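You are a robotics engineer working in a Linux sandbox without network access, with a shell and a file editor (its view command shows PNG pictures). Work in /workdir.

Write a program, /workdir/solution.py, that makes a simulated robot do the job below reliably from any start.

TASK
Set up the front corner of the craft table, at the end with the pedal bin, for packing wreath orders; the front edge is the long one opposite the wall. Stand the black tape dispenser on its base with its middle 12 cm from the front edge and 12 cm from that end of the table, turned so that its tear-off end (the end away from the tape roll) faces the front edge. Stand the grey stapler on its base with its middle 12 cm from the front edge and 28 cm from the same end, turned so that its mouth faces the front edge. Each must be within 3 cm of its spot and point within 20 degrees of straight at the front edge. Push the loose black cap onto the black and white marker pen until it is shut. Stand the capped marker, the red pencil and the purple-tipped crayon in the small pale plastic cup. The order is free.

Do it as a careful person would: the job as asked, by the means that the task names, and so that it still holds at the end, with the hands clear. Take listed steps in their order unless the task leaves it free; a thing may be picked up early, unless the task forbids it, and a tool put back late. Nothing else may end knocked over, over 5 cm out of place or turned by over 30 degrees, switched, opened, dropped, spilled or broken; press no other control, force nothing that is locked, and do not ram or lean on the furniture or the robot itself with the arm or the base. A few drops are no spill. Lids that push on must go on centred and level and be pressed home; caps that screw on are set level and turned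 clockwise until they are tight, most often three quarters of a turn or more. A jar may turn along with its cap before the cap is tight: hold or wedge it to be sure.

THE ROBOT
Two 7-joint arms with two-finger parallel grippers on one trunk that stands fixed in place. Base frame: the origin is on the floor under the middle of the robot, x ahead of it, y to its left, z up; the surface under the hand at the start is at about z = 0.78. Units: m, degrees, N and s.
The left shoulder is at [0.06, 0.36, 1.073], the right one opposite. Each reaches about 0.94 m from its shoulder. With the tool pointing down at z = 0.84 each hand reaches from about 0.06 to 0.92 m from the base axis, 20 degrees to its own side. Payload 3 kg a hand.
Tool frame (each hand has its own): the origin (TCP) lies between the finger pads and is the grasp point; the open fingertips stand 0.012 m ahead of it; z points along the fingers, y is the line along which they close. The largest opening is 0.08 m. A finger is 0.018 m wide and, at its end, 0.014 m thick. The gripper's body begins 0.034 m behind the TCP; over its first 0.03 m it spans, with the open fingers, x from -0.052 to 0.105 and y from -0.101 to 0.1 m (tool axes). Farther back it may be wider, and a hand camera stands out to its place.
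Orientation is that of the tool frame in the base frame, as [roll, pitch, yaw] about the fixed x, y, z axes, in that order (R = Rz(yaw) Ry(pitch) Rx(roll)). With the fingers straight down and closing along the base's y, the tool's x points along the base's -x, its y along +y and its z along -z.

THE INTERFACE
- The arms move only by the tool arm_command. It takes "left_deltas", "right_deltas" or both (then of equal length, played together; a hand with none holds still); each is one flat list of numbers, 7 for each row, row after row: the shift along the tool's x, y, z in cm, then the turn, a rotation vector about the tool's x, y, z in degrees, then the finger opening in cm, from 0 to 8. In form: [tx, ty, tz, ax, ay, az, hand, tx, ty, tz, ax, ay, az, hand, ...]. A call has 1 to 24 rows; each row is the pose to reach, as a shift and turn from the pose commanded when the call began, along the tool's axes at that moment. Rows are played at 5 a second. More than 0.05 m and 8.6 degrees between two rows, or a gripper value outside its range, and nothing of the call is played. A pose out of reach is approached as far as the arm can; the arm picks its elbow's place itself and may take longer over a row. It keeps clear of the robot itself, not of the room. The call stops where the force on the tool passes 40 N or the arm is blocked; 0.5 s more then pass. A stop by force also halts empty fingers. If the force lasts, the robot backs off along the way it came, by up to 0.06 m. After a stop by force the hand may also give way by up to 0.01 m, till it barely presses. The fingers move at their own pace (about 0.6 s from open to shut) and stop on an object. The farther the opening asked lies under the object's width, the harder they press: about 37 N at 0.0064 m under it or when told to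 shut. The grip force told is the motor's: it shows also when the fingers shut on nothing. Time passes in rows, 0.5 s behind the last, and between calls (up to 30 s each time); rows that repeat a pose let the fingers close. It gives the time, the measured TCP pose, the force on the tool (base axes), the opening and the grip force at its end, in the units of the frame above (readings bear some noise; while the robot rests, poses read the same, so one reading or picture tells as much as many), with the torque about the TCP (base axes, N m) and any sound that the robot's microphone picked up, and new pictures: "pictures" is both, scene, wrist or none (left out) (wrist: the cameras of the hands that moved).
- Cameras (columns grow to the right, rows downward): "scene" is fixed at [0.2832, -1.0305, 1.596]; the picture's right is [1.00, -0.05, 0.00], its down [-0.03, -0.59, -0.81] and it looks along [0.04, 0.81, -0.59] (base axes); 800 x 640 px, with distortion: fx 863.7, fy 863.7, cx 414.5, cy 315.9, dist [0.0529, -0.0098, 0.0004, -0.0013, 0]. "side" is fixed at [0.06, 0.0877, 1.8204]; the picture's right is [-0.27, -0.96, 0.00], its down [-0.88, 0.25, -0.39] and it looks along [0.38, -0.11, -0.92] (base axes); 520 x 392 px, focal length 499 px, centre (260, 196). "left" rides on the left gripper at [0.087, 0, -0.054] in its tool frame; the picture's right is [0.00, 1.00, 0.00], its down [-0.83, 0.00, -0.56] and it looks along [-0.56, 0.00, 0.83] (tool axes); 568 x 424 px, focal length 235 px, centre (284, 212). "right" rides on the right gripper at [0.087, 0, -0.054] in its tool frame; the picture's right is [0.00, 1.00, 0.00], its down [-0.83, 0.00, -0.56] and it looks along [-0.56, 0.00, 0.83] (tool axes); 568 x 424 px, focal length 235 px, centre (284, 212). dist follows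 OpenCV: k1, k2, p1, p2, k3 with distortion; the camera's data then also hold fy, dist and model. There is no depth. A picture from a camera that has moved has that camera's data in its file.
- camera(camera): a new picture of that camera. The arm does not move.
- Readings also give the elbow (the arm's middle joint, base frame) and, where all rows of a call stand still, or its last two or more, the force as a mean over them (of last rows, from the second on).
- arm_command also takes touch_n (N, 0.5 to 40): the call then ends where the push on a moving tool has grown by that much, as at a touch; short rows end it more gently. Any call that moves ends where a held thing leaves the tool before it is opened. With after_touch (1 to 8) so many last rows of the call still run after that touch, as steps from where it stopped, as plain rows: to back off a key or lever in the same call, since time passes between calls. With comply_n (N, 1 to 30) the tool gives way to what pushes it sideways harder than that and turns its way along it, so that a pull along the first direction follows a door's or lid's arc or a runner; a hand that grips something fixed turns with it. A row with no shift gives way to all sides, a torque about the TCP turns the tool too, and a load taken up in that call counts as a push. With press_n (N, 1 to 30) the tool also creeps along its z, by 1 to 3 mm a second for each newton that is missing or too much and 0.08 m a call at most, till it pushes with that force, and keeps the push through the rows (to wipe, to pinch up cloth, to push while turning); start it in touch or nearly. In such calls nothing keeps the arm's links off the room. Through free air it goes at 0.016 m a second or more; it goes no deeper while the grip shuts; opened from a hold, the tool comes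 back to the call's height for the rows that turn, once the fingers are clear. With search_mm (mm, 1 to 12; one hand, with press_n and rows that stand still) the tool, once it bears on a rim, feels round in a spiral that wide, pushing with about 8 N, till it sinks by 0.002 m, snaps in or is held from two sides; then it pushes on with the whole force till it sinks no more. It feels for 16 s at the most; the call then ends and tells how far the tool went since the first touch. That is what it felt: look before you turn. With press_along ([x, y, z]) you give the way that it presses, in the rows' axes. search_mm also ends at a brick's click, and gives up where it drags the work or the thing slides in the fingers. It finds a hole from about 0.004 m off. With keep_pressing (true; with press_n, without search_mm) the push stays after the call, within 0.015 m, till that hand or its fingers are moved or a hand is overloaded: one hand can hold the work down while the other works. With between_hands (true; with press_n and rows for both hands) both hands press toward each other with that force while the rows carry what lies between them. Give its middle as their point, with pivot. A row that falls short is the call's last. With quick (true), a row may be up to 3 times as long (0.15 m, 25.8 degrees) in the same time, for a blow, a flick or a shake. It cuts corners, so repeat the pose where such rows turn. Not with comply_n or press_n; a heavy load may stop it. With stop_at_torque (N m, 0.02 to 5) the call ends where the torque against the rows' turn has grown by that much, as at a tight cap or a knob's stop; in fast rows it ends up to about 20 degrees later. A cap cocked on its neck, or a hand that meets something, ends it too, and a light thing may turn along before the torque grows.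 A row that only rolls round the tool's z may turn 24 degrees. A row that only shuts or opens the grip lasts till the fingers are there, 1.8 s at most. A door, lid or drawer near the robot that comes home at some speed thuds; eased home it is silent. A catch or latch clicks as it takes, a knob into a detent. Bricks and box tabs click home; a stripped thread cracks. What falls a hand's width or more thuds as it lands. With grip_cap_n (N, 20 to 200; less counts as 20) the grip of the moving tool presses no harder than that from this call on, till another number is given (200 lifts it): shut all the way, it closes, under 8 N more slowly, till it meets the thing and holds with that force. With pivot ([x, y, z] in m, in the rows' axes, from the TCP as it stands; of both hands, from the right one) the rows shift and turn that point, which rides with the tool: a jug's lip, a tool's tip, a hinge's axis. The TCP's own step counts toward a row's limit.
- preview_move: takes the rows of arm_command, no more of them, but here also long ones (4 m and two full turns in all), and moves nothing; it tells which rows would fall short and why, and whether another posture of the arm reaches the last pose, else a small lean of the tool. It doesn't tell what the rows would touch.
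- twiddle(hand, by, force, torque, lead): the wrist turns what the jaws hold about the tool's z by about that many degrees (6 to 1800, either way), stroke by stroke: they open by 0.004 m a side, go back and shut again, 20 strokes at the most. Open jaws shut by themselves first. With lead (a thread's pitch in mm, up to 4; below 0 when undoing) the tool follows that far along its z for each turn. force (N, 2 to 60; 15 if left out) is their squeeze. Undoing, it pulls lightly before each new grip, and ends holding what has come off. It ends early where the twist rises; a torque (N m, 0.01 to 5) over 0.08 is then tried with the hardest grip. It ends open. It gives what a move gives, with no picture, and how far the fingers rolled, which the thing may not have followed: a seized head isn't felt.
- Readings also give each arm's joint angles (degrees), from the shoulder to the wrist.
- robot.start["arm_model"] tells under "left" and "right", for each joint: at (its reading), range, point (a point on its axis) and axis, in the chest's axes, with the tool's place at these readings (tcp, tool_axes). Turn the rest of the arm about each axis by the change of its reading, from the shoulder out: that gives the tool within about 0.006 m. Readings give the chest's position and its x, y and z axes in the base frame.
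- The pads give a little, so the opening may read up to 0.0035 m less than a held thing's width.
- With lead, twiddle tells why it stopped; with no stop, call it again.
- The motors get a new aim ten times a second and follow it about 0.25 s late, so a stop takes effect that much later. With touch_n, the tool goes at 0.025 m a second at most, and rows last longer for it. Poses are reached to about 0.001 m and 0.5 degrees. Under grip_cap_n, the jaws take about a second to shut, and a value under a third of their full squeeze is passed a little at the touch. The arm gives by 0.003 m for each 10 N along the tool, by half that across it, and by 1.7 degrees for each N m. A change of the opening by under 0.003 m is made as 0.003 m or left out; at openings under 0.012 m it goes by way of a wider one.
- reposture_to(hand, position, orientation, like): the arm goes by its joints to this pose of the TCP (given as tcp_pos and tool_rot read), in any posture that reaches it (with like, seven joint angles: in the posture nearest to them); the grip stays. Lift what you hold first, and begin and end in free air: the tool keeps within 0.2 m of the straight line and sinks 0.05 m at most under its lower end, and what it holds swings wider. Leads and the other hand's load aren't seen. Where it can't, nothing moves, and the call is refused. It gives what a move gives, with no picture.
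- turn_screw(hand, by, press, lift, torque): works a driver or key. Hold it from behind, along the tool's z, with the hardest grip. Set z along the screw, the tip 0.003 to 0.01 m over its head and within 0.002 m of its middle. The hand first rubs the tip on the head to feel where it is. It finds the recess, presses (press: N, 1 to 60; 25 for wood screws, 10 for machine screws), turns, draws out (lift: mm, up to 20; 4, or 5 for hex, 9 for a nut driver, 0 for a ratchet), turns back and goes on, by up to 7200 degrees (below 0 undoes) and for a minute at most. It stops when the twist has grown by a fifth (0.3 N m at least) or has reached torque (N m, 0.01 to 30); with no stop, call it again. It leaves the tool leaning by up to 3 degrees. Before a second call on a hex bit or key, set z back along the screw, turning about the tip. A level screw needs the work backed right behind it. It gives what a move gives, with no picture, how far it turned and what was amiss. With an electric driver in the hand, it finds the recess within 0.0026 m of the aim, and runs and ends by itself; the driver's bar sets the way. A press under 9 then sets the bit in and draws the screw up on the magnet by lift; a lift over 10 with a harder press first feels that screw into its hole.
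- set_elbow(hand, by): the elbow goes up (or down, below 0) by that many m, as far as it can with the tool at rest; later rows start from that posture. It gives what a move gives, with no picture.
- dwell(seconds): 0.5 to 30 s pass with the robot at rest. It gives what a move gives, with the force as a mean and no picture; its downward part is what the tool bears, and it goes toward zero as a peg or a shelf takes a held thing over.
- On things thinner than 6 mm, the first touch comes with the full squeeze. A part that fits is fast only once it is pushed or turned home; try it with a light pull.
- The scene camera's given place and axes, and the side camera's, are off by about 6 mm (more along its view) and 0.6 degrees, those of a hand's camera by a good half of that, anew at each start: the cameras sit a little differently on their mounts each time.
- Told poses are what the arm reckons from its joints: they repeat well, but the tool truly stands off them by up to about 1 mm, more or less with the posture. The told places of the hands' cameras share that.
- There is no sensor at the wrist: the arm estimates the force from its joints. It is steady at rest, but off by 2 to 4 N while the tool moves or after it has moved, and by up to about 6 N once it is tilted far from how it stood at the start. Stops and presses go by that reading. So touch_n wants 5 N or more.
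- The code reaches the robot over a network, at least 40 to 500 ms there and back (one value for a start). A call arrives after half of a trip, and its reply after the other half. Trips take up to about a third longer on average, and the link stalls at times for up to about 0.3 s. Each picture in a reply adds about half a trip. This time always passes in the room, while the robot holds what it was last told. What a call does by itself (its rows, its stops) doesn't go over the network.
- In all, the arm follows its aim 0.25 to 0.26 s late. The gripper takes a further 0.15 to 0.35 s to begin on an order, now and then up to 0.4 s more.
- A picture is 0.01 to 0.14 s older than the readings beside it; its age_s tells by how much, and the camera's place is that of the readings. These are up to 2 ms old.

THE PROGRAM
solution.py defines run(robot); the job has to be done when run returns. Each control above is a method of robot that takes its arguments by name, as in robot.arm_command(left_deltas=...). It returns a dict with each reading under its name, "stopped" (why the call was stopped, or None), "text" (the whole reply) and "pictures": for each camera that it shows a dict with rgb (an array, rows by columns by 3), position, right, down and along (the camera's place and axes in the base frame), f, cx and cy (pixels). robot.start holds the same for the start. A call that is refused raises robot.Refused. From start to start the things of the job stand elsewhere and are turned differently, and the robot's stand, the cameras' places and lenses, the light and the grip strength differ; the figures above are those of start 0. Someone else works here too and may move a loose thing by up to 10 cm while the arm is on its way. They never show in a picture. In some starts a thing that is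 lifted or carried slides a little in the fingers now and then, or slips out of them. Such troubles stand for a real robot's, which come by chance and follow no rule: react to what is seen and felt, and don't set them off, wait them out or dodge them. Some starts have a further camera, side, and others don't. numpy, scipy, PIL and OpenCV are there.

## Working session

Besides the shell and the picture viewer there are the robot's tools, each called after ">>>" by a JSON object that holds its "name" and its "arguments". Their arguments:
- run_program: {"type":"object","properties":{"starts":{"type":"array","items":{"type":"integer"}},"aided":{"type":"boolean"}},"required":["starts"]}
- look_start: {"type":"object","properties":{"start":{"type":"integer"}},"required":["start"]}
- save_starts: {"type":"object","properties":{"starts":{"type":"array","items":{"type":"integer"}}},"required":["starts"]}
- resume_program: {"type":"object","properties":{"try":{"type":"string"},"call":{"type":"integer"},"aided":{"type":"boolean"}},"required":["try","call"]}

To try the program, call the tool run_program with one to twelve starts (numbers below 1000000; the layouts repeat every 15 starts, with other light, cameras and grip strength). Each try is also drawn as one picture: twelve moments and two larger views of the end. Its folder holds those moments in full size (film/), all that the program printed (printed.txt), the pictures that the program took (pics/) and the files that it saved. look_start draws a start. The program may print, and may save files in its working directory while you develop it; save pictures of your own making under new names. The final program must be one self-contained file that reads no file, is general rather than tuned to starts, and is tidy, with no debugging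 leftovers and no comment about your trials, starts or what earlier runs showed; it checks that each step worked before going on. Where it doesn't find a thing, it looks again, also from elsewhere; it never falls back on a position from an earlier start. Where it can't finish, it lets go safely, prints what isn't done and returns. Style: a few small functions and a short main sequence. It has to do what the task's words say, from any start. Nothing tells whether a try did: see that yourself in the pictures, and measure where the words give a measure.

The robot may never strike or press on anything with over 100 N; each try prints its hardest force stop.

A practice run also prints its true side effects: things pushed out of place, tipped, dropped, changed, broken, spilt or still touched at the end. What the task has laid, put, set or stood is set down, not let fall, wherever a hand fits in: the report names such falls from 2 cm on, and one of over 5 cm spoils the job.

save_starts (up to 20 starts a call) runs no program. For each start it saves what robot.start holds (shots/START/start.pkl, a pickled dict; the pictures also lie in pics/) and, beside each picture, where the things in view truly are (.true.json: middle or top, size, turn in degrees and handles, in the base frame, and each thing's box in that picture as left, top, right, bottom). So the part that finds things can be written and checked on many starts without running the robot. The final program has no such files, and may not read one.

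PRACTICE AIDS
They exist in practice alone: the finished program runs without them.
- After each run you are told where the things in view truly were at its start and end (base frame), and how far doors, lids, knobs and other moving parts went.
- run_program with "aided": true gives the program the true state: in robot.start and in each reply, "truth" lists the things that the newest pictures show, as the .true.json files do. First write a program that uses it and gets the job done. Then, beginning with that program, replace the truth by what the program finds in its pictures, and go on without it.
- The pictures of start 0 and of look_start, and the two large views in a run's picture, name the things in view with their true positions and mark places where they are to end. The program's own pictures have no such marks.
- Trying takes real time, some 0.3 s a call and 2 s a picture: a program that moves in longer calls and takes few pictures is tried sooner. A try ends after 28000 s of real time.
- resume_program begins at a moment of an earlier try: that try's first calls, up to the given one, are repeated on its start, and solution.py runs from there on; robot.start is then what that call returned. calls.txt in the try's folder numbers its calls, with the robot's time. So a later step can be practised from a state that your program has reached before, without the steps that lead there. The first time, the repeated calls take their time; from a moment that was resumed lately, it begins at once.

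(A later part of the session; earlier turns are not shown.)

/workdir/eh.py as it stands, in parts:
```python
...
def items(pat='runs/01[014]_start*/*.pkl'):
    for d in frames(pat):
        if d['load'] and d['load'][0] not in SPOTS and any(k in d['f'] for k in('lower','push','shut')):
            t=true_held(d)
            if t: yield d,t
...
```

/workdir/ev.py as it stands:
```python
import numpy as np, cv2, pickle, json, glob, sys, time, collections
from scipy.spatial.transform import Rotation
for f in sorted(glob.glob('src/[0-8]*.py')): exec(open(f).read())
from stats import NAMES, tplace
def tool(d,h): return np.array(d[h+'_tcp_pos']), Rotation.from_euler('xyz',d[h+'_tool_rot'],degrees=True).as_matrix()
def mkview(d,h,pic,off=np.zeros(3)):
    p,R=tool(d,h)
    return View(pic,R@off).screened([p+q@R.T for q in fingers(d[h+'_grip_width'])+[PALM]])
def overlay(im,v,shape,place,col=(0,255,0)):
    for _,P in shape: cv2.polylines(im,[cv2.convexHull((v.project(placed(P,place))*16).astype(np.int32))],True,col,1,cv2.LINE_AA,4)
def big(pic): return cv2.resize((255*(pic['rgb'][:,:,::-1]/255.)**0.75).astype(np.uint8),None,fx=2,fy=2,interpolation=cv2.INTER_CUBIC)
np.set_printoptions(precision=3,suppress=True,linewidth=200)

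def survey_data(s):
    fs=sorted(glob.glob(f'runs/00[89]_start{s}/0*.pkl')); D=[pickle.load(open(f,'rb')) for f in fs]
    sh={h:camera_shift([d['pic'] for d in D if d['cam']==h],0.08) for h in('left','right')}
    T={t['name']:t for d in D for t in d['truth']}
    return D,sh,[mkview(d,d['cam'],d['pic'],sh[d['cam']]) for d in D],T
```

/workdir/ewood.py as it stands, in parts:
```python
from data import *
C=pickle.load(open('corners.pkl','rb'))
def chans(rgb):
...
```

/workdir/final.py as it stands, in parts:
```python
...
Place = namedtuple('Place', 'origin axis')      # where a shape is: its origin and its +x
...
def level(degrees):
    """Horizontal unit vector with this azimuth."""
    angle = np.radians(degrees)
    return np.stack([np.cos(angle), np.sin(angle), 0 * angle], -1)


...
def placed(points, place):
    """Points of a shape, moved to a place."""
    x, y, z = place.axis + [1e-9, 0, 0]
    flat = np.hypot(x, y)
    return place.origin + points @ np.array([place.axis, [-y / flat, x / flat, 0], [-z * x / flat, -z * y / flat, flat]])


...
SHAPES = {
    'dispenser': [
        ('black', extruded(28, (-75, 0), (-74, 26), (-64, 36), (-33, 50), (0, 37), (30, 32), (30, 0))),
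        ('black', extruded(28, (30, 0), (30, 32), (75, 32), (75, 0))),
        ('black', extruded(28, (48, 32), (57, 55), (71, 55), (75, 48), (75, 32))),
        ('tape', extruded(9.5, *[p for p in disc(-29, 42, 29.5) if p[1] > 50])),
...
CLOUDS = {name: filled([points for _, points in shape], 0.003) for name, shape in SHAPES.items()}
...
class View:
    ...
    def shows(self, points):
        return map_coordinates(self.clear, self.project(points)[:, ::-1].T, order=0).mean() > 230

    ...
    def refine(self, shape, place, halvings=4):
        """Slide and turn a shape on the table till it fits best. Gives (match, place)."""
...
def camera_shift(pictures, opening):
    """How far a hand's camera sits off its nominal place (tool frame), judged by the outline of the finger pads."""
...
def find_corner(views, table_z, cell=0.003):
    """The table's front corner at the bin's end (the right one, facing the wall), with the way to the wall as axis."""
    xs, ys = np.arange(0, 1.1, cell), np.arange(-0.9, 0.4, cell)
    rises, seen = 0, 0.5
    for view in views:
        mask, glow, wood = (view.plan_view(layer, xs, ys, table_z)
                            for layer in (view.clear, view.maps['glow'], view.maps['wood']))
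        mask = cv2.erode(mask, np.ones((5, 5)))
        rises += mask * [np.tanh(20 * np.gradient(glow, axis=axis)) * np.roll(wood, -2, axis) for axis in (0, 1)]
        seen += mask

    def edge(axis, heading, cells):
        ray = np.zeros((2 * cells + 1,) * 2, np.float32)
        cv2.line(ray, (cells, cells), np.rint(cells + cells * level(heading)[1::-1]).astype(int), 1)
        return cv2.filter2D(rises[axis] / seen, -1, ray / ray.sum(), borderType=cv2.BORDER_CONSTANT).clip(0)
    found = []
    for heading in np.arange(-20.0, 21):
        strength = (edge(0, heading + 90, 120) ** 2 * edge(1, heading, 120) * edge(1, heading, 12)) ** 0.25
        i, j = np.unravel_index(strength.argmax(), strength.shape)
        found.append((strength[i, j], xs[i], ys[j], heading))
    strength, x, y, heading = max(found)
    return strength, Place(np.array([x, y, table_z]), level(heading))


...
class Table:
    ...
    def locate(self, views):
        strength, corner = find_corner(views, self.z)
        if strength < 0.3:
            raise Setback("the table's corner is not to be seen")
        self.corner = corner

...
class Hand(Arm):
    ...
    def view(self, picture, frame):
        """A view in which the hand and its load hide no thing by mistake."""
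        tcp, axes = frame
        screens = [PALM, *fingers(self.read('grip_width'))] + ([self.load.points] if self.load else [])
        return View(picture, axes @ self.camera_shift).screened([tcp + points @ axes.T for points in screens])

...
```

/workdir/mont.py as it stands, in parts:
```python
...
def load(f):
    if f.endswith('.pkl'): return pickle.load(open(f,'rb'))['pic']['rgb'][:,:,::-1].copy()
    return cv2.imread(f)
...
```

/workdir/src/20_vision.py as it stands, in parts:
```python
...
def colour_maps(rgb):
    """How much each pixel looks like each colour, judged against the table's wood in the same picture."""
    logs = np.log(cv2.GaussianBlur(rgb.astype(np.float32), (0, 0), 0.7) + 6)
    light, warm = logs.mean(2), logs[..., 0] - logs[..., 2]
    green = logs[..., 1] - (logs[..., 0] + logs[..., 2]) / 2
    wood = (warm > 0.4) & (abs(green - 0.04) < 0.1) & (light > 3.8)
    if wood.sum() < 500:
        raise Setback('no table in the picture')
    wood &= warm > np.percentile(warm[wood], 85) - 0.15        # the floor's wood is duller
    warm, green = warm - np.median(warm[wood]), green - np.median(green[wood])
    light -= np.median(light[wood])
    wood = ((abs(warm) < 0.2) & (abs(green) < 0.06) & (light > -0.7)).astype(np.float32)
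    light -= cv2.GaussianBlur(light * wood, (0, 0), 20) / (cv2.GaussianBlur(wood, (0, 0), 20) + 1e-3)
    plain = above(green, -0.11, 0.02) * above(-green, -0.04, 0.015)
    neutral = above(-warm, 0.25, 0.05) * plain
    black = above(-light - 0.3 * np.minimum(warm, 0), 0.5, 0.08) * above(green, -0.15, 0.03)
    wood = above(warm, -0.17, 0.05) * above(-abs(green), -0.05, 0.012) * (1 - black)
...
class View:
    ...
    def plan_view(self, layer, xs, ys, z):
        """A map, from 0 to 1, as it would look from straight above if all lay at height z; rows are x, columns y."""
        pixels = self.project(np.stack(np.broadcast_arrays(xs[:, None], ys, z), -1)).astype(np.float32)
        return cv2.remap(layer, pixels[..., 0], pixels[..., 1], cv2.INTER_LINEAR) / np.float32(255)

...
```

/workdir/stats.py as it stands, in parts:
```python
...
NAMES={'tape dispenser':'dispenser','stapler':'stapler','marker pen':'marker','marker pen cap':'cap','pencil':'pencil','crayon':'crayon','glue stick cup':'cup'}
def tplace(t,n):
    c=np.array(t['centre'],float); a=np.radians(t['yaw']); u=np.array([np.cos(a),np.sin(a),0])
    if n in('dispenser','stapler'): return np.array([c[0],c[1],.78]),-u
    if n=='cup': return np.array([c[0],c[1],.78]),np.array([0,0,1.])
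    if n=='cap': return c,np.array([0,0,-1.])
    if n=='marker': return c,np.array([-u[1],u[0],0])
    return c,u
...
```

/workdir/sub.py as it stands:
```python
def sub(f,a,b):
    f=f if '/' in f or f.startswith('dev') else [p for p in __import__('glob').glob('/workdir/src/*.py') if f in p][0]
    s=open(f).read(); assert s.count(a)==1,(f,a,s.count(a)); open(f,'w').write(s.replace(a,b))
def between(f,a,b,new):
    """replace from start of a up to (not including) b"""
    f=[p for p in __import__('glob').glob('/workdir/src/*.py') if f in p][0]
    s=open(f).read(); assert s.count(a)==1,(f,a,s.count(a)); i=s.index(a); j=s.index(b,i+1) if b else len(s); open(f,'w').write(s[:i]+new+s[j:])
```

```bash
cd /workdir; cp -r src src_ctx6; python3 - <<'E'
from sub import *
sub('vision',"""    wood = (warm > 0.4) & (abs(green - 0.04) < 0.1) & (light > 3.8)
""","""    wood = (abs(green - 0.04) < 0.1) & (light > 3.8)
""")
sub('vision',"np.percentile(warm[wood], 85) - 0.15  ","np.percentile(warm[wood], 93) - 0.15  ")
E
grep -n "percentile" src/20_vision.py
cat > ecorner2.py <<'E'
from data import *
C=pickle.load(open('corners.pkl','rb'))
def maps(views, table_z=.78, cell=0.003):
    xs, ys = np.arange(0, 1.1, cell), np.arange(-0.9, 0.4, cell)
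    out=[]
    P=[[view.plan_view(layer, xs, ys, table_z) for layer in (view.clear, view.maps['glow'], view.maps['wood'])] for view in views]
    return xs,ys,P
def strength(P,soft,form):
    rises, seen = 0, 0.5
    for mask,glow,wood in P:
        mask = cv2.erode(mask, np.ones((5, 5)))
        rises += mask * [np.tanh(20 * np.gradient(glow, axis=axis)) * (soft+(1-soft)*np.roll(wood, -2, axis)) for axis in (0, 1)]
        seen += mask
    def edge(axis, heading, cells):
        ray = np.zeros((2 * cells + 1,) * 2, np.float32)
        cv2.line(ray, (cells, cells), np.rint(cells + cells * level(heading)[1::-1]).astype(int), 1)
        return cv2.filter2D(rises[axis] / seen, -1, ray / ray.sum(), borderType=cv2.BORDER_CONSTANT).clip(0)
    S=[]
    for h in (-8.,-4.,-2.,0.,2.,4.,8.):
        a,b,c=edge(0,h+90,120),edge(1,h,120),edge(1,h,12)
        S.append([(a*a*b*c)**.25,(a*b)**.5,(a*a*b*edge(1,h,40))**.25])
    return np.max(S,0)
R=[]
for s,e in C.items():
    V=[mkview(d,d['cam'],d['pic'],e['sh'][d['cam']]) for d in e['D']]
    xs,ys,P=maps(V); near=np.hypot(xs[:,None]-e['c'][0],ys-e['c'][1])
    r=[]
    for soft in (0,.5):
        for S in strength(P,soft,0):
            i,j=np.unravel_index((S*(near>.015)).argmax(),S.shape)
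            r+=[S[near<.008].max(),S[i,j]]
            if soft==0 and len(r)==2: w=(round(xs[i]-e['c'][0],2),round(ys[j]-e['c'][1],2))
    R.append(r); print(s,np.round(r,2),w,flush=True)
R=np.array(R); print((R[:,::2]/R[:,1::2]).min(0),(R[:,::2]/R[:,1::2]).mean(0))
E
OMP_NUM_THREADS=1 timeout 570 python3 ecorner2.py | sed 's/np.float64//g'
```

```text
33:    wood &= warm > np.percentile(warm[wood], 93) - 0.15        # the floor's wood is duller
0 [0.53 0.36 0.56 0.36 0.54 0.36 0.57 0.38 0.61 0.4  0.59 0.38] ((0.71), (-0.0))
1 [0.54 0.35 0.57 0.36 0.55 0.36 0.57 0.37 0.6  0.4  0.59 0.37] ((0.26), (0.0))
2 [0.53 0.36 0.56 0.36 0.54 0.36 0.57 0.37 0.6  0.38 0.58 0.37] ((0.26), (-0.0))
3 [0.5  0.34 0.52 0.36 0.5  0.34 0.56 0.36 0.57 0.38 0.56 0.37] ((0.25), (0.0))
4 [0.54 0.37 0.59 0.35 0.56 0.37 0.59 0.41 0.63 0.38 0.61 0.4 ] ((0.72), (-0.0))
5 [0.56 0.38 0.6  0.34 0.57 0.38 0.61 0.4  0.64 0.37 0.61 0.4 ] ((0.72), (-0.0))
6 [0.5  0.32 0.53 0.32 0.51 0.32 0.55 0.34 0.57 0.4  0.56 0.34] ((0.25), (0.0))
7 [0.49 0.35 0.52 0.37 0.51 0.36 0.54 0.37 0.57 0.39 0.56 0.38] ((0.25), (0.0))
8 [0.5  0.36 0.54 0.35 0.52 0.36 0.54 0.38 0.58 0.4  0.56 0.38] ((0.25), (0.0))
10 [0.58 0.34 0.57 0.36 0.57 0.34 0.62 0.35 0.61 0.39 0.61 0.36] ((0.26), (0.0))
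11 [0.55 0.34 0.55 0.33 0.55 0.34 0.59 0.35 0.59 0.37 0.59 0.35] ((0.26), (0.0))
12 [0.55 0.35 0.55 0.35 0.55 0.35 0.58 0.36 0.58 0.36 0.58 0.36] ((0.26), (0.0))
9 [0.57 0.34 0.56 0.34 0.57 0.34 0.62 0.35 0.6  0.38 0.61 0.36] ((0.26), (0.0))
13 [0.55 0.36 0.57 0.37 0.56 0.36 0.6  0.39 0.61 0.39 0.61 0.39] ((0.25), (0.0))
14 [0.47 0.34 0.5  0.35 0.48 0.34 0.53 0.36 0.55 0.37 0.54 0.37] ((0.25), (0.0))
30 [0.51 0.36 0.56 0.37 0.53 0.36 0.55 0.38 0.59 0.41 0.57 0.38] ((0.25), (0.0))
31 [0.5  0.35 0.54 0.36 0.52 0.35 0.54 0.37 0.58 0.4  0.57 0.37] ((0.25), (0.0))
33 [0.51 0.37 0.54 0.38 0.52 0.37 0.58 0.39 0.6  0.4  0.59 0.39] ((0.26), (0.0))
34 [0.52 0.35 0.56 0.33 0.53 0.33 0.57 0.37 0.6  0.35 0.58 0.35] ((0.26), (0.0))
35 [0.55 0.36 0.59 0.34 0.56 0.36 0.59 0.39 0.63 0.37 0.61 0.39] ((0.71), (-0.0))
36 [0.52 0.34 0.56 0.34 0.54 0.34 0.56 0.35 0.6  0.38 0.57 0.35] ((0.25), (0.0))
37 [0.52 0.34 0.55 0.35 0.53 0.35 0.57 0.37 0.59 0.38 0.58 0.37] ((0.26), (0.0))
38 [0.49 0.36 0.53 0.35 0.51 0.36 0.55 0.37 0.58 0.41 0.56 0.38] ((0.25), (0.0))
32 [0.54 0.35 0.57 0.35 0.55 0.35 0.6  0.37 0.62 0.37 0.6  0.37] ((0.26), (-0.0))
39 [0.57 0.36 0.57 0.37 0.57 0.36 0.61 0.37 0.61 0.38 0.61 0.38] ((0.26), (0.0))
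40 [0.58 0.36 0.57 0.37 0.57 0.37 0.63 0.37 0.62 0.39 0.62 0.38] ((0.26), (0.0))
41 [0.58 0.32 0.58 0.33 0.58 0.32 0.62 0.34 0.61 0.41 0.61 0.36] ((0.26), (0.0))
42 [0.54 0.33 0.54 0.34 0.54 0.33 0.56 0.34 0.57 0.36 0.57 0.34] ((0.26), (0.0))
43 [0.54 0.37 0.58 0.38 0.56 0.37 0.6  0.39 0.62 0.4  0.62 0.39] ((0.26), (0.0))
44 [0.53 0.35 0.56 0.35 0.54 0.35 0.58 0.36 0.6  0.41 0.59 0.37] ((0.25), (0.0))
45 [0.48 0.35 0.52 0.35 0.5  0.35 0.53 0.36 0.57 0.39 0.55 0.36] ((0.26), (-0.0))
46 [0.48 0.34 0.51 0.34 0.49 0.34 0.53 0.36 0.55 0.37 0.54 0.36] ((0.25), (0.0))
47 [0.53 0.35 0.56 0.35 0.55 0.35 0.58 0.37 0.6  0.38 0.59 0.37] ((0.26), (0.0))
48 [0.51 0.36 0.54 0.37 0.52 0.36 0.58 0.38 0.6  0.39 0.58 0.38] ((0.26), (-0.0))
49 [0.53 0.38 0.58 0.37 0.55 0.37 0.59 0.4  0.64 0.39 0.61 0.39] ((0.26), (0.0))
50 [0.5  0.38 0.55 0.34 0.51 0.38 0.54 0.41 0.6  0.36 0.57 0.41] ((0.71), (0.0))
51 [0.49 0.35 0.53 0.35 0.51 0.34 0.54 0.35 0.57 0.38 0.55 0.35] ((0.26), (0.0))
52 [0.57 0.38 0.59 0.38 0.58 0.38 0.62 0.4  0.64 0.4  0.63 0.4 ] ((0.26), (0.0))
53 [0.49 0.33 0.51 0.35 0.5  0.34 0.54 0.36 0.55 0.37 0.55 0.36] ((0.25), (0.0))
54 [0.57 0.32 0.57 0.32 0.57 0.33 0.61 0.34 0.6  0.36 0.61 0.35] ((0.26), (0.0))
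55 [0.56 0.33 0.56 0.34 0.56 0.33 0.6  0.34 0.6  0.36 0.6  0.35] ((0.26), (0.0))
56 [0.59 0.34 0.58 0.35 0.59 0.35 0.63 0.36 0.62 0.4  0.62 0.36] ((0.26), (0.0))
57 [0.53 0.3  0.52 0.33 0.53 0.28 0.56 0.31 0.55 0.34 0.56 0.29] ((0.26), (0.0))
58 [0.56 0.36 0.58 0.35 0.57 0.36 0.6  0.38 0.62 0.38 0.61 0.38] ((0.25), (-0.0))
59 [0.5  0.35 0.53 0.35 0.51 0.35 0.55 0.36 0.57 0.38 0.56 0.37] ((0.25), (0.0))
60 [0.49 0.34 0.51 0.35 0.5  0.34 0.54 0.36 0.56 0.41 0.55 0.37] ((0.25), (0.0))
61 [0.52 0.36 0.55 0.36 0.54 0.36 0.56 0.38 0.59 0.4  0.57 0.38] ((0.25), (0.0))
62 [0.48 0.31 0.5  0.31 0.49 0.31 0.52 0.33 0.53 0.34 0.53 0.33] ((0.26), (-0.0))
63 [0.51 0.34 0.53 0.35 0.52 0.34 0.57 0.36 0.58 0.38 0.57 0.36] ((0.26), (0.0))
64 [0.54 0.37 0.57 0.36 0.55 0.36 0.6  0.39 0.62 0.38 0.6  0.38] ((0.26), (-0.0))
65 [0.53 0.38 0.56 0.34 0.54 0.37 0.58 0.41 0.6  0.38 0.58 0.4 ] ((0.71), (-0.0))
66 [0.49 0.36 0.51 0.35 0.49 0.35 0.54 0.38 0.55 0.4  0.54 0.37] ((0.71), (0.0))
67 [0.52 0.34 0.55 0.35 0.53 0.35 0.58 0.37 0.6  0.37 0.58 0.37] ((0.26), (0.0))
68 [0.48 0.36 0.51 0.37 0.5  0.36 0.54 0.38 0.55 0.39 0.55 0.39] ((0.25), (0.0))
[1.291 1.389 1.351 1.326 1.37  1.399] [1.51  1.566 1.531 1.559 1.549 1.574]
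```

```bash
cd /workdir; python3 - <<'E'
from sub import *
sub('vision',"* np.roll(wood, -2, axis) for","* (1 + np.roll(wood, -2, axis)) / 2 for")
sub('vision',"edge(1, heading, 12))","edge(1, heading, 40))")
sub('table',"if strength < 0.3:","if strength < 0.44:")
E
for s in 57 62; do echo == $s; grep -n -B14 -A14 "missed the pencil" runs/026_start$s/log.txt | cut -c1-170; grep stock runs/026_start$s/log.txt | head -2 | cut -c1-60; done; grep -B8 -A4 "STOP" runs/026_start65/log.txt | cut -c1-200
```

```text
== 57
108-[159]      grip left 0.018000000000000002 0.0176
109-[160]    > look_into_cup
110-[165]        truth crayon [0.734, 0.031, 0.826] -127.0 113 pic 28
111-[165]      find cup True 0.71 err mm [2.3, 2.4, -0.1] az 0 tilt 0 true 101.0 0
112-[170]      find cup True 0.75 err mm [1.5, -0.6, -0.1] az 0 tilt 0 true 101.0 0
113-[170]      in cup capped marker True [0.69, 0.76] err mm [3.9, -1.2, -2.8] az -93 tilt 25 true -174.0 29
114-[170]      in cup crayon True [0.83, 0.77] err mm [4.6, -0.2, -0.5] az -112 tilt 22 true -127.0 113
115-[170]  > stand_in_cup pencil
116-[170]    > fetch pencil
117-[174]      approach left [  0.465   0.135   0.875  92.149 -10.   ] j [ 26   6   2 147  21  24 -78]
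118-[175]      find pencil True 0.81 err mm [1.1, -3.1, -0.4] az 93 tilt 90 true 92.0 0
119-[178]      feel left left mm 0.4 F [-1.5 -2.8  1.1]
120-[179]      grip left 0 0.0
121-[180]      grip left 0.0314 0.031
122:[181]      SETBACK the fingers missed the pencil
123-[181]  > let_go
124-[183]  > survey
125-[183]    > overview
126-[186]        truth pencil [0.48, 0.0, 0.784] 92.0 0 pic 31
127-[203]    stock 0.7799 [ 0.45  -0.426  0.78 ] {'cup': [0.744, 0.016], 'pencil': [0.479, 0.004], 'capped marker': [0.746, 0.001], 'dispenser': [0.569, -0.305], 'stapler
128-[203]    > look_into_cup
129-[206]      find cup True 0.71 err mm [-1.0, 2.6, -0.1] az 0 tilt 0 true 101.0 0
130-[213]      find cup True 0.75 err mm [1.5, -0.4, -0.1] az 0 tilt 0 true 101.0 0
131-[213]      in cup capped marker True [0.71, 0.76] err mm [3.2, -1.1, -2.8] az -95 tilt 25 true -174.0 29
132-[213]      in cup crayon True [0.82, 0.74] err mm [16.8, -1.4, -1.2] az -65 tilt 24 true -127.0 113
133-[213]    stock 0.7799 [ 0.45  -0.426  0.78 ] {'cup': [0.744, 0.016], 'pencil': [0.484, 0.0], 'capped marker': [0.746, 0.001], 'dispenser': [0.569, -0.305], 'stapler':
134-[213]  > stand_in_cup pencil
135-[213]    > fetch pencil
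136-[215]      approach left [  0.482   0.052   0.875  91.611 -10.   ] j [ 20  13  15 137  10  25 -63]
[22]    stock 0.78 [ 0.45  -0.426  0.78 ] {'dispenser': [0.6
[36]    stock 0.7799 [ 0.45  -0.426  0.78 ] {'dispenser': [0
== 62
106-[159]      find cup False 0.44 err mm [0.5, -0.5, -0.3] az 0 tilt 0 true -163.0 0
107-[160]      grip right 0.018000000000000002 0.0178
108-[161]    > look_into_cup
109-[166]      find cup True 0.57 err mm [2.3, 2.6, -0.3] az 0 tilt 0 true -163.0 0
110-[171]      find cup True 0.69 err mm [0.3, 0.6, -0.3] az 0 tilt 0 true -163.0 0
111-[171]      in cup capped marker True [0.58, 0.72] err mm [-1.0, 1.0, -3.3] az -87 tilt 26 true -174.0 29
112-[171]      in cup crayon True [0.71, 0.7] err mm [-11.7, -3.8, -3.6] az 21 tilt 18 true -130.0 90
113-[171]  > stand_in_cup pencil
114-[171]    > fetch pencil
115-[177]      approach left [  0.347   0.079   0.874  90.    -10.   ] j [ 47  -2  -1 159  24  17 -66]
116-[178]      find pencil True 0.78 err mm [-0.8, -4.7, -0.6] az -90 tilt 90 true -90.0 0
117-[181]      feel left left mm 0.5 F [-1.  -0.3 -0.1]
118-[182]      grip left 0 0.0
119-[183]      grip left 0.0314 0.031
120:[184]      SETBACK the fingers missed the pencil
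121-[184]  > let_go
122-[186]  > survey
123-[186]    > overview
124-[189]        truth pencil [0.415, 0.054, 0.784] -87.0 54 pic 31
125-[206]    stock 0.7797 [ 0.3   -0.378  0.78 ] {'cup': [0.634, 0.007], 'pencil': [0.413, 0.05], 'capped marker': [0.635, -0.008], 'dispenser': [0.424, -0.259], 'stapler
126-[206]    > look_into_cup
127-[209]      find cup True 0.72 err mm [2.8, 0.4, -0.3] az 0 tilt 0 true -163.0 0
128-[214]      find cup True 0.56 err mm [2.3, 3.0, -0.3] az 0 tilt 0 true -163.0 0
129-[214]      in cup capped marker True [0.54, 0.53] err mm [-0.8, 3.5, -3.2] az -90 tilt 26 true -174.0 29
130-[214]      in cup crayon True [0.75, 0.74] err mm [2.1, -2.5, -1.3] az 104 tilt 2 true -130.0 90
131-[214]    stock 0.7797 [ 0.3   -0.378  0.78 ] {'cup': [0.634, 0.007], 'pencil': [0.412, 0.053], 'capped marker': [0.633, -0.008], 'dispenser': [0.424, -0.259], 'staple
132-[214]  > stand_in_cup pencil
133-[214]    > fetch pencil
134-[220]      approach left [  0.41    0.105   0.874  93.21  -10.   ] j [ 37   2   0 154  23  20 -71]
[22]    stock 0.78 [ 0.303 -0.378  0.78 ] {'dispenser': [0.4
[36]    stock 0.7797 [ 0.3   -0.378  0.78 ] {'dispenser': [0
[11]      camera [-2.4 -0.9  6.2]
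[16]        truth cap [0.44, -0.16, 0.802] -90.0 0 pic 4
[22]      camera [0.6 1.5 0.4]
[22]    stock 0.78 [ 0.198 -0.279  0.78 ] {'dispenser': [0.38, 0.149], 'stapler': [0.358, 0.319], 'cup': [0.45, -0.075], 'marker': [0.441, 0.038], 'pencil': [0.22, 0.182], 'crayon': [0.433, 0.402], 'c
[22]    > feel_table
[26]      approach left [  0.418   0.521   0.83  180.      0.   ] j [-23   6  -1 157   0  17 -24]
[29]      feel left left mm 41.9 F [-1.8 -0.6  4.4]
[32]      approach left [  0.338   0.521   0.83  180.      0.   ] j [-26  -3  -4 170  -1  13 -29]
[34]      STOP stopped in row 6 (left hand): the force on the tool passed its limit at 40 N (the readings are from after the stop); the commanded pose is now the measured one
[35]      feel left left mm 42.0 F [-1.1  0.2  2.7]
[36]    stock 0.7794 [ 0.198 -0.279  0.779] {'dispenser': [0.381, 0.149], 'stapler': [0.356, 0.319], 'cup': [0.453, -0.079], 'marker': [0.442, 0.037], 'pencil': [0.22, 0.182], 'crayon': [0.433, 0.402]
[36]  > stand_in_cup capped marker
[36]    > shut_marker
--
[59]      approach right [  0.448  -0.055   0.975 270.    -44.9  ] j [  31   -5    1  146   75   38 -120]
[60]      > push_cap_on left right
[61]          truth marker [0.447, 0.042, 0.878] -176.0 45 pic 9
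[61]          truth cap [0.447, -0.044, 0.966] -51.0 45 pic 9
[61]        check cap before [ 0.4 16. ] 90.1 after [-1.8 15. ] 89.0 tilt 44 true [-2.1 15.6] 45
[63]        check marker before [8.4 7.6] 10.0 after [8.6 7.6] 10.0 tilt 45 true [9.2 7.4] 45
[67]        feel right left mm 1.3 F [-3.  -3.4  3.4]
[68]        HEARD snap
[68]        STOP stopped in row 10 (right hand): it sank and bears again, or is held from two sides; the commanded pose is now the measured one
[69]      grip left 0.041999999999999996 0.0418
[70]    > lower_into_cup right
[71]        truth marker [0.448, 0.051, 0.871] -175.0 46 pic 11
[71]        truth cap [0.448, 0.013, 0.908] -51.0 46 pic 11
```

```bash
cd /workdir; ls runs/026_start65 | grep -v pkl; cat runs/026_start65/printed.txt; sed -n 28,40p runs/026_start65/calls.txt | cut -c1-250; grep -c "passed its limit" runs/0{17,18,19,20,23,26}*/log.txt | grep -v ":0"; for f in $(grep -l "passed its limit" runs/0{19,20,23,26}*/log.txt); do echo $f; grep -B3 "passed its limit" $f | cut -c1-130; done
```

```text
calls.txt
film
film.png
log.txt
pics
printed.txt
solution.py
Done: the capped marker is in its place.
Done: the dispenser is in its place.
Done: the stapler is in its place.
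Done: the crayon is in its place.
Done: the pencil is in its place.
cpu 119 calls 236 MB 460
28 69.8 s arm_command
29 71.1 s arm_command
30 72.4 s arm_command
31 72.7 s preview_move
32 74.6 s arm_command
33 80.1 s arm_command
34 81.8 s arm_command
35 83.0 s arm_command
36 84.4 s arm_command
37 99.1 s arm_command
38 101.9 s reposture_to
39 102.1 s preview_move
40 104.6 s arm_command
runs/017_start2/log.txt:1
runs/019_start33/log.txt:1
runs/023_start51/log.txt:1
runs/023_start53/log.txt:1
runs/023_start54/log.txt:1
runs/026_start65/log.txt:1
runs/019_start33/log.txt
[22]    stock 0.78 [ 0.3  -0.33  0.78] {'dispenser': [0.481, 0.1], 'stapler': [0.52, 0.45], 'cup': [0.672, 0.07], 'marker': [0.542
[22]    > feel_table left
[26]      approach left [  0.4    0.47   0.83 180.     0.  ] j [-22   1   4 164   0  15 -18]
[29]      STOP stopped in row 16 (left hand): the force on the tool passed its limit at 40 N (the readings are from after the stop
runs/023_start51/log.txt
[22]    stock 0.78 [ 0.252 -0.429  0.78 ] {'dispenser': [0.431, -0.001], 'stapler': [0.301, 0.34], 'cup': [0.551, -0.204], 'marker
[22]    > feel_table left
[26]      approach left [  0.472   0.371   0.83  180.      0.   ] j [-16   8  13 154  -6  19   3]
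[28]      STOP stopped in row 6 (left hand): the force on the tool passed its limit at 40 N (the readings are from after the stop)
runs/023_start53/log.txt
[22]    stock 0.78 [ 0.252 -0.282  0.78 ] {'dispenser': [0.429, 0.15], 'stapler': [0.497, 0.49], 'cup': [0.557, 0.158], 'marker': 
[22]    > feel_table left
[26]      approach left [  0.392   0.518   0.83  180.      0.   ] j [-24   3  -1 162   0  15 -26]
[28]      STOP stopped in row 5 (left hand): the force on the tool passed its limit at 40 N (the readings are from after the stop)
runs/023_start54/log.txt
[22]    stock 0.78 [ 0.3  -0.48  0.78] {'dispenser': [0.491, 0.014], 'stapler': [0.311, 0.258], 'cup': [0.747, -0.042], 'marker': 
[22]    > feel_table left
[26]      approach left [  0.52   0.32   0.83 180.     0.  ] j [-11  14  14 144  -9  22  12]
[28]      STOP stopped in row 5 (left hand): the force on the tool passed its limit at 40 N (the readings are from after the stop)
runs/026_start65/log.txt
[26]      approach left [  0.418   0.521   0.83  180.      0.   ] j [-23   6  -1 157   0  17 -24]
[29]      feel left left mm 41.9 F [-1.8 -0.6  4.4]
[32]      approach left [  0.338   0.521   0.83  180.      0.   ] j [-26  -3  -4 170  -1  13 -29]
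[34]      STOP stopped in row 6 (left hand): the force on the tool passed its limit at 40 N (the readings are from after the stop)
```

```bash
cd /workdir; cat stats.py | head -30; cat es3.py | head -40
```

```text
import numpy as np, cv2, pickle, json, glob
exec(open('src/10_shapes.py').read())
NAMES={'tape dispenser':'dispenser','stapler':'stapler','marker pen':'marker','marker pen cap':'cap','pencil':'pencil','crayon':'crayon','glue stick cup':'cup'}
def tplace(t,n):
    c=np.array(t['centre'],float); a=np.radians(t['yaw']); u=np.array([np.cos(a),np.sin(a),0])
    if n in('dispenser','stapler'): return np.array([c[0],c[1],.78]),-u
    if n=='cup': return np.array([c[0],c[1],.78]),np.array([0,0,1.])
    if n=='cap': return c,np.array([0,0,-1.])
    if n=='marker': return c,np.array([-u[1],u[0],0])
    return c,u
def frame(ax):
    l=np.cross([0,1e-6,1],ax); l/=np.linalg.norm(l); return np.c_[ax,l,np.cross(ax,l)]
def proj(p,P):
    d=P-p['position']; z=d@p['along']
    return np.stack([p['cx']+p['f']*(d@p['right'])/z,p['cy']+p['f']*(d@p['down'])/z],-1)-.5
def feats(rgb):
    lg=np.log(cv2.GaussianBlur(rgb.astype(np.float32),(0,0),0.7)+6)
    l=lg.mean(2); w=lg[...,0]-lg[...,2]; g=lg[...,1]-(lg[...,0]+lg[...,2])/2
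    m=(w>0.4)&(abs(g-0.03)<0.1)&(l>3.6)
    w0,g0=np.median(w[m]),np.median(g[m])
    m=((abs(w-w0)<0.2)&(abs(g-g0)<0.06)).astype(np.float32)
    l0=(cv2.GaussianBlur(l*m,(0,0),20)+1e-3*np.median(l[m>0]))/(cv2.GaussianBlur(m,(0,0),20)+1e-3)
    return np.dstack([l-l0,w-w0,g-g0]),(np.median(l[m>0]),w0,g0)
if __name__=='__main__':
    import collections
    S=collections.defaultdict(list); W=[]
    items=[]
    for s in sorted(glob.glob('shots/*')):
        st=pickle.load(open(s+'/start.pkl','rb'))
        for c in('left','right'): items.append((st['pictures'][c],json.load(open(f'{s}/pics/000_{c}.true.json'))['things']))
# agreement of true and false candidates in overviews: python3 es3.py parity
from data import *
def sets():
    for s in range(0):
        D=[pickle.load(open(f,'rb')) for f in sorted(glob.glob(f'runs/00[89]_start{s}/0*.pkl'))]
        for d in D: d['T']={NAMES[t['name']]:t for t in d['truth'] if t['name'] in NAMES}
        yield f'L{s}',D
    for r in sorted(glob.glob('runs/01[7-9]_start*')+glob.glob('runs/020_start*')):
        D=list(frames(r+'/*_overview.pkl'))
        for k in sorted({0,1}):
            if len(D)>=6*k+6 and D[6*k]['T']: yield r[5:]+f'.{k}',D[6*k:6*k+6]
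for i,(tag,D) in enumerate(sets()):
    if i%2!=int(sys.argv[1]): continue
    sh={h:camera_shift([d['pic'] for d in D if d['cam']==h],0.08) for h in('left','right')}
    V=[mkview(d,d['cam'],d['pic'],sh[d['cam']]) for d in D]; T={n:t for d in D for n,t in d['T'].items()}
    t=Table(); t.locate(V); t.shut='cap' in T and T['cap']['centre'][2]>.83; t.take_stock(V); t.clutter[:]=0; out=[]
    for name in ('dispenser','stapler','cup','capped marker' if t.shut else 'marker','pencil','crayon')+(() if t.shut else CAPS):
        tr=T.get(name.split()[-1]); on=tr and tr['centre'][2]<.82 and name!='fallen cap'
        found=[]
        for v in V:
            low,high=np.maximum(v.origin[:2]-[.25,.42],t.corner.origin[:2]),v.origin[:2]+[.25,.42]
            found+=v.search(name,np.transpose([low,high]),.78)
        found.sort(key=first,reverse=True); good=[0]; bad=[0]
        for m,p in found:
            if not t.clears(np.array([[*p.origin[:2],.78]]),.008,[name,*(CAPS if name in CAPS else ())]): continue
            e=np.linalg.norm((p.origin-tr['centre'])[:2]) if on else 9
            L=good if e<.012 else bad if e>.03 else None
            if L is not None and len(L)<6: L.append(agreement(name,p,V))
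        out.append(f"{name[:4]} {max(good)*100:2.0f}/{max(bad)*100:2.0f}"+('' if (name in t.places)==bool(on) else '!'))
    print(tag.ljust(14),' '.join(out),flush=True)
```

>>> {"name": "save_starts", "arguments": {"starts": [2000,2001,2002,2003,2004,2005,2006,2007,2008,2009,2010,2011,2012,2013,2014,2015,2016,2017,2018,2019]}}

```text
shots/2000: start.pkl, pics/000_scene.true.json, pics/000_right.true.json, pics/000_left.true.json, pics/000_side.true.json
shots/2001: start.pkl, pics/000_scene.true.json, pics/000_right.true.json, pics/000_left.true.json, pics/000_side.true.json
shots/2002: start.pkl, pics/000_scene.true.json, pics/000_right.true.json, pics/000_left.true.json, pics/000_side.true.json
shots/2003: start.pkl, pics/000_scene.true.json, pics/000_right.true.json, pics/000_left.true.json, pics/000_side.true.json
shots/2004: start.pkl, pics/000_scene.true.json, pics/000_right.true.json, pics/000_left.true.json, pics/000_side.true.json
shots/2005: start.pkl, pics/000_scene.true.json, pics/000_right.true.json, pics/000_left.true.json, pics/000_side.true.json
shots/2006: start.pkl, pics/000_scene.true.json, pics/000_right.true.json, pics/000_left.true.json, pics/000_side.true.json
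shots/2007: start.pkl, pics/000_scene.true.json, pics/000_right.true.json, pics/000_left.true.json, pics/000_side.true.json
shots/2008: start.pkl, pics/000_scene.true.json, pics/000_right.true.json, pics/000_left.true.json, pics/000_side.true.json
shots/2009: start.pkl, pics/000_scene.true.json, pics/000_right.true.json, pics/000_left.true.json, pics/000_side.true.json
shots/2010: start.pkl, pics/000_scene.true.json, pics/000_right.true.json, pics/000_left.true.json, pics/000_side.true.json
shots/2011: start.pkl, pics/000_scene.true.json, pics/000_right.true.json, pics/000_left.true.json, pics/000_side.true.json
shots/2012: start.pkl, pics/000_scene.true.json, pics/000_right.true.json, pics/000_left.true.json, pics/000_side.true.json
shots/2013: start.pkl, pics/000_scene.true.json, pics/000_right.true.json, pics/000_left.true.json, pics/000_side.true.json
shots/2014: start.pkl, pics/000_scene.true.json, pics/000_right.true.json, pics/000_left.true.json, pics/000_side.true.json
shots/2015: start.pkl, pics/000_scene.true.json, pics/000_right.true.json, pics/000_left.true.json, pics/000_side.true.json
shots/2016: start.pkl, pics/000_scene.true.json, pics/000_right.true.json, pics/000_left.true.json, pics/000_side.true.json
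shots/2017: start.pkl, pics/000_scene.true.json, pics/000_right.true.json, pics/000_left.true.json, pics/000_side.true.json
shots/2018: start.pkl, pics/000_scene.true.json, pics/000_right.true.json, pics/000_left.true.json, pics/000_side.true.json
shots/2019: start.pkl, pics/000_scene.true.json, pics/000_right.true.json, pics/000_left.true.json, pics/000_side.true.json
```

>>> {"name": "save_starts", "arguments": {"starts": [2020,2021,2022,2023,2024,2025,2026,2027,2028,2029,2030,2031,2032,2033,2034,2035,2036,2037,2038,2039]}}

```text
shots/2020: start.pkl, pics/000_scene.true.json, pics/000_right.true.json, pics/000_left.true.json, pics/000_side.true.json
shots/2021: start.pkl, pics/000_scene.true.json, pics/000_right.true.json, pics/000_left.true.json, pics/000_side.true.json
shots/2022: start.pkl, pics/000_scene.true.json, pics/000_right.true.json, pics/000_left.true.json, pics/000_side.true.json
shots/2023: start.pkl, pics/000_scene.true.json, pics/000_right.true.json, pics/000_left.true.json, pics/000_side.true.json
shots/2024: start.pkl, pics/000_scene.true.json, pics/000_right.true.json, pics/000_left.true.json, pics/000_side.true.json
shots/2025: start.pkl, pics/000_scene.true.json, pics/000_right.true.json, pics/000_left.true.json, pics/000_side.true.json
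shots/2026: start.pkl, pics/000_scene.true.json, pics/000_right.true.json, pics/000_left.true.json, pics/000_side.true.json
shots/2027: start.pkl, pics/000_scene.true.json, pics/000_right.true.json, pics/000_left.true.json, pics/000_side.true.json
shots/2028: start.pkl, pics/000_scene.true.json, pics/000_right.true.json, pics/000_left.true.json, pics/000_side.true.json
shots/2029: start.pkl, pics/000_scene.true.json, pics/000_right.true.json, pics/000_left.true.json, pics/000_side.true.json
shots/2030: start.pkl, pics/000_scene.true.json, pics/000_right.true.json, pics/000_left.true.json, pics/000_side.true.json
shots/2031: start.pkl, pics/000_scene.true.json, pics/000_right.true.json, pics/000_left.true.json, pics/000_side.true.json
shots/2032: start.pkl, pics/000_scene.true.json, pics/000_right.true.json, pics/000_left.true.json, pics/000_side.true.json
shots/2033: start.pkl, pics/000_scene.true.json, pics/000_right.true.json, pics/000_left.true.json, pics/000_side.true.json
shots/2034: start.pkl, pics/000_scene.true.json, pics/000_right.true.json, pics/000_left.true.json, pics/000_side.true.json
shots/2035: start.pkl, pics/000_scene.true.json, pics/000_right.true.json, pics/000_left.true.json, pics/000_side.true.json
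shots/2036: start.pkl, pics/000_scene.true.json, pics/000_right.true.json, pics/000_left.true.json, pics/000_side.true.json
shots/2037: start.pkl, pics/000_scene.true.json, pics/000_right.true.json, pics/000_left.true.json, pics/000_side.true.json
shots/2038: start.pkl, pics/000_scene.true.json, pics/000_right.true.json, pics/000_left.true.json, pics/000_side.true.json
shots/2039: start.pkl, pics/000_scene.true.json, pics/000_right.true.json, pics/000_left.true.json, pics/000_side.true.json
```

>>> {"name": "save_starts", "arguments": {"starts": [2040,2041,2042,2043,2044,2045,2046,2047,2048,2049,2050,2051,2052,2053,2054,2055,2056,2057,2058,2059]}}

```text
shots/2040: start.pkl, pics/000_scene.true.json, pics/000_right.true.json, pics/000_left.true.json, pics/000_side.true.json
shots/2041: start.pkl, pics/000_scene.true.json, pics/000_right.true.json, pics/000_left.true.json, pics/000_side.true.json
shots/2042: start.pkl, pics/000_scene.true.json, pics/000_right.true.json, pics/000_left.true.json, pics/000_side.true.json
shots/2043: start.pkl, pics/000_scene.true.json, pics/000_right.true.json, pics/000_left.true.json, pics/000_side.true.json
shots/2044: start.pkl, pics/000_scene.true.json, pics/000_right.true.json, pics/000_left.true.json, pics/000_side.true.json
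shots/2045: start.pkl, pics/000_scene.true.json, pics/000_right.true.json, pics/000_left.true.json, pics/000_side.true.json
shots/2046: start.pkl, pics/000_scene.true.json, pics/000_right.true.json, pics/000_left.true.json, pics/000_side.true.json
shots/2047: start.pkl, pics/000_scene.true.json, pics/000_right.true.json, pics/000_left.true.json, pics/000_side.true.json
shots/2048: start.pkl, pics/000_scene.true.json, pics/000_right.true.json, pics/000_left.true.json, pics/000_side.true.json
shots/2049: start.pkl, pics/000_scene.true.json, pics/000_right.true.json, pics/000_left.true.json, pics/000_side.true.json
shots/2050: start.pkl, pics/000_scene.true.json, pics/000_right.true.json, pics/000_left.true.json, pics/000_side.true.json
shots/2051: start.pkl, pics/000_scene.true.json, pics/000_right.true.json, pics/000_left.true.json, pics/000_side.true.json
shots/2052: start.pkl, pics/000_scene.true.json, pics/000_right.true.json, pics/000_left.true.json, pics/000_side.true.json
shots/2053: start.pkl, pics/000_scene.true.json, pics/000_right.true.json, pics/000_left.true.json, pics/000_side.true.json
shots/2054: start.pkl, pics/000_scene.true.json, pics/000_right.true.json, pics/000_left.true.json, pics/000_side.true.json
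shots/2055: start.pkl, pics/000_scene.true.json, pics/000_right.true.json, pics/000_left.true.json, pics/000_side.true.json
shots/2056: start.pkl, pics/000_scene.true.json, pics/000_right.true.json, pics/000_left.true.json, pics/000_side.true.json
shots/2057: start.pkl, pics/000_scene.true.json, pics/000_right.true.json, pics/000_left.true.json, pics/000_side.true.json
shots/2058: start.pkl, pics/000_scene.true.json, pics/000_right.true.json, pics/000_left.true.json, pics/000_side.true.json
shots/2059: start.pkl, pics/000_scene.true.json, pics/000_right.true.json, pics/000_left.true.json, pics/000_side.true.json
```

>>> {"name": "save_starts", "arguments": {"starts": [2060,2061,2062,2063,2064,2065,2066,2067,2068,2069,2070,2071,2072,2073,2074,2075,2076,2077,2078,2079]}}

```text
shots/2060: start.pkl, pics/000_scene.true.json, pics/000_right.true.json, pics/000_left.true.json, pics/000_side.true.json
shots/2061: start.pkl, pics/000_scene.true.json, pics/000_right.true.json, pics/000_left.true.json, pics/000_side.true.json
shots/2062: start.pkl, pics/000_scene.true.json, pics/000_right.true.json, pics/000_left.true.json, pics/000_side.true.json
shots/2063: start.pkl, pics/000_scene.true.json, pics/000_right.true.json, pics/000_left.true.json, pics/000_side.true.json
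shots/2064: start.pkl, pics/000_scene.true.json, pics/000_right.true.json, pics/000_left.true.json, pics/000_side.true.json
shots/2065: start.pkl, pics/000_scene.true.json, pics/000_right.true.json, pics/000_left.true.json, pics/000_side.true.json
shots/2066: start.pkl, pics/000_scene.true.json, pics/000_right.true.json, pics/000_left.true.json, pics/000_side.true.json
shots/2067: start.pkl, pics/000_scene.true.json, pics/000_right.true.json, pics/000_left.true.json, pics/000_side.true.json
shots/2068: start.pkl, pics/000_scene.true.json, pics/000_right.true.json, pics/000_left.true.json, pics/000_side.true.json
shots/2069: start.pkl, pics/000_scene.true.json, pics/000_right.true.json, pics/000_left.true.json, pics/000_side.true.json
shots/2070: start.pkl, pics/000_scene.true.json, pics/000_right.true.json, pics/000_left.true.json, pics/000_side.true.json
shots/2071: start.pkl, pics/000_scene.true.json, pics/000_right.true.json, pics/000_left.true.json, pics/000_side.true.json
shots/2072: start.pkl, pics/000_scene.true.json, pics/000_right.true.json, pics/000_left.true.json, pics/000_side.true.json
shots/2073: start.pkl, pics/000_scene.true.json, pics/000_right.true.json, pics/000_left.true.json, pics/000_side.true.json
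shots/2074: start.pkl, pics/000_scene.true.json, pics/000_right.true.json, pics/000_left.true.json, pics/000_side.true.json
shots/2075: start.pkl, pics/000_scene.true.json, pics/000_right.true.json, pics/000_left.true.json, pics/000_side.true.json
shots/2076: start.pkl, pics/000_scene.true.json, pics/000_right.true.json, pics/000_left.true.json, pics/000_side.true.json
shots/2077: start.pkl, pics/000_scene.true.json, pics/000_right.true.json, pics/000_left.true.json, pics/000_side.true.json
shots/2078: start.pkl, pics/000_scene.true.json, pics/000_right.true.json, pics/000_left.true.json, pics/000_side.true.json
shots/2079: start.pkl, pics/000_scene.true.json, pics/000_right.true.json, pics/000_left.true.json, pics/000_side.true.json
```

>>> {"name": "save_starts", "arguments": {"starts": [2080,2081,2082,2083,2084,2085,2086,2087,2088,2089,2090,2091,2092,2093,2094,2095,2096,2097,2098,2099]}}

```text
shots/2080: start.pkl, pics/000_scene.true.json, pics/000_right.true.json, pics/000_left.true.json, pics/000_side.true.json
shots/2081: start.pkl, pics/000_scene.true.json, pics/000_right.true.json, pics/000_left.true.json, pics/000_side.true.json
shots/2082: start.pkl, pics/000_scene.true.json, pics/000_right.true.json, pics/000_left.true.json, pics/000_side.true.json
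shots/2083: start.pkl, pics/000_scene.true.json, pics/000_right.true.json, pics/000_left.true.json, pics/000_side.true.json
shots/2084: start.pkl, pics/000_scene.true.json, pics/000_right.true.json, pics/000_left.true.json, pics/000_side.true.json
shots/2085: start.pkl, pics/000_scene.true.json, pics/000_right.true.json, pics/000_left.true.json, pics/000_side.true.json
shots/2086: start.pkl, pics/000_scene.true.json, pics/000_right.true.json, pics/000_left.true.json, pics/000_side.true.json
shots/2087: start.pkl, pics/000_scene.true.json, pics/000_right.true.json, pics/000_left.true.json, pics/000_side.true.json
shots/2088: start.pkl, pics/000_scene.true.json, pics/000_right.true.json, pics/000_left.true.json, pics/000_side.true.json
shots/2089: start.pkl, pics/000_scene.true.json, pics/000_right.true.json, pics/000_left.true.json, pics/000_side.true.json
shots/2090: start.pkl, pics/000_scene.true.json, pics/000_right.true.json, pics/000_left.true.json, pics/000_side.true.json
shots/2091: start.pkl, pics/000_scene.true.json, pics/000_right.true.json, pics/000_left.true.json, pics/000_side.true.json
shots/2092: start.pkl, pics/000_scene.true.json, pics/000_right.true.json, pics/000_left.true.json, pics/000_side.true.json
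shots/2093: start.pkl, pics/000_scene.true.json, pics/000_right.true.json, pics/000_left.true.json, pics/000_side.true.json
shots/2094: start.pkl, pics/000_scene.true.json, pics/000_right.true.json, pics/000_left.true.json, pics/000_side.true.json
shots/2095: start.pkl, pics/000_scene.true.json, pics/000_right.true.json, pics/000_left.true.json, pics/000_side.true.json
shots/2096: start.pkl, pics/000_scene.true.json, pics/000_right.true.json, pics/000_left.true.json, pics/000_side.true.json
shots/2097: start.pkl, pics/000_scene.true.json, pics/000_right.true.json, pics/000_left.true.json, pics/000_side.true.json
shots/2098: start.pkl, pics/000_scene.true.json, pics/000_right.true.json, pics/000_left.true.json, pics/000_side.true.json
shots/2099: start.pkl, pics/000_scene.true.json, pics/000_right.true.json, pics/000_left.true.json, pics/000_side.true.json
```

```bash
cd /workdir; cat > eshots.py <<'E'
from ev import *
S=collections.defaultdict(list); E=[]
for s in range(2000,2100):
    st=pickle.load(open(f'shots/{s}/start.pkl','rb'))
    for c in('left','right'):
        pic=st['pictures'][c]; sh=camera_shift([pic],0.08); v=mkview(st,c,pic,sh)
        errs=[]
        for t in json.load(open(f'shots/{s}/pics/000_{c}.true.json'))['things']:
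            n=NAMES.get(t['name'])
            if not n: continue
            p=Place(*tplace(t,n))
            if n in('pencil','crayon','marker'):
                p=max((Place(p.origin,w*p.axis) for w in(1,-1)),key=lambda q:v.refine(SHAPES[n],q,1)[0])
            if not v.shows(placed(CLOUDS[n],p)): continue
            m,q=v.refine(SHAPES[n],p); S[n].append((round(m,2),s,c[0])); errs.append((q.origin-p.origin)[:2]*1000)
        if errs: E.append((round(np.linalg.norm(np.median(errs,0)),1),s,c[0],len(errs),(sh*1000).round(1).tolist()))
for n,L in S.items():
    L.sort(); print(n,len(L),'median',L[len(L)//2][0],L[:7])
E.sort(reverse=True); print(len(E),E[len(E)//2][0],*E[:8],sep='\n')
E
OMP_NUM_THREADS=1 timeout 570 python3 eshots.py | sed 's/np.float64//g'
```

```text
marker 165 median 0.78 [(0.66, 2052, 'r'), (0.68, 2001, 'r'), (0.69, 2095, 'r'), (0.7, 2005, 'r'), (0.7, 2010, 'r'), (0.7, 2040, 'r'), (0.7, 2048, 'r')]
crayon 76 median 0.78 [(0.64, 2052, 'r'), (0.68, 2092, 'l'), (0.69, 2011, 'r'), (0.69, 2097, 'r'), (0.7, 2091, 'l'), (0.72, 2047, 'l'), (0.73, 2007, 'r')]
dispenser 121 median 0.83 [(0.73, 2006, 'r'), (0.74, 2015, 'l'), (0.76, 2004, 'l'), (0.76, 2028, 'r'), (0.76, 2046, 'r'), (0.76, 2051, 'r'), (0.76, 2074, 'l')]
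stapler 42 median 0.73 [(0.64, 2053, 'l'), (0.65, 2008, 'l'), (0.65, 2083, 'l'), (0.66, 2015, 'l'), (0.67, 2000, 'l'), (0.67, 2026, 'l'), (0.67, 2033, 'l')]
cup 180 median 0.8 [(0.6, 2047, 'r'), (0.62, 2089, 'r'), (0.65, 2014, 'r'), (0.66, 2059, 'r'), (0.66, 2074, 'r'), (0.68, 2002, 'r'), (0.68, 2017, 'r')]
cap 94 median 0.85 [(0.75, 2025, 'r'), (0.75, 2093, 'r'), (0.76, 2055, 'r'), (0.76, 2072, 'r'), (0.77, 2070, 'r'), (0.78, 2026, 'r'), (0.78, 2060, 'r')]
pencil 27 median 0.77 [(0.66, 2057, 'r'), (0.68, 2083, 'l'), (0.69, 2059, 'l'), (0.71, 2052, 'l'), (0.71, 2073, 'l'), (0.73, 2077, 'l'), (0.74, 2008, 'r')]
190
1.9
((6.8), 2068, 'l', 5, [2.4, -1.1, 0.7])
((5.5), 2079, 'r', 4, [1.5, 0.0, -0.9])
((4.7), 2039, 'l', 2, [-3.3, 0.3, 5.0])
((4.3), 2091, 'l', 2, [3.8, 1.1, -2.4])
((4.2), 2012, 'r', 3, [-1.5, -1.2, 0.8])
((4.1), 2027, 'r', 3, [-2.0, -2.4, -0.8])
((4.0), 2042, 'l', 4, [-1.5, -1.9, -3.3])
((3.9), 2067, 'r', 4, [-2.0, -1.9, 2.1])
```

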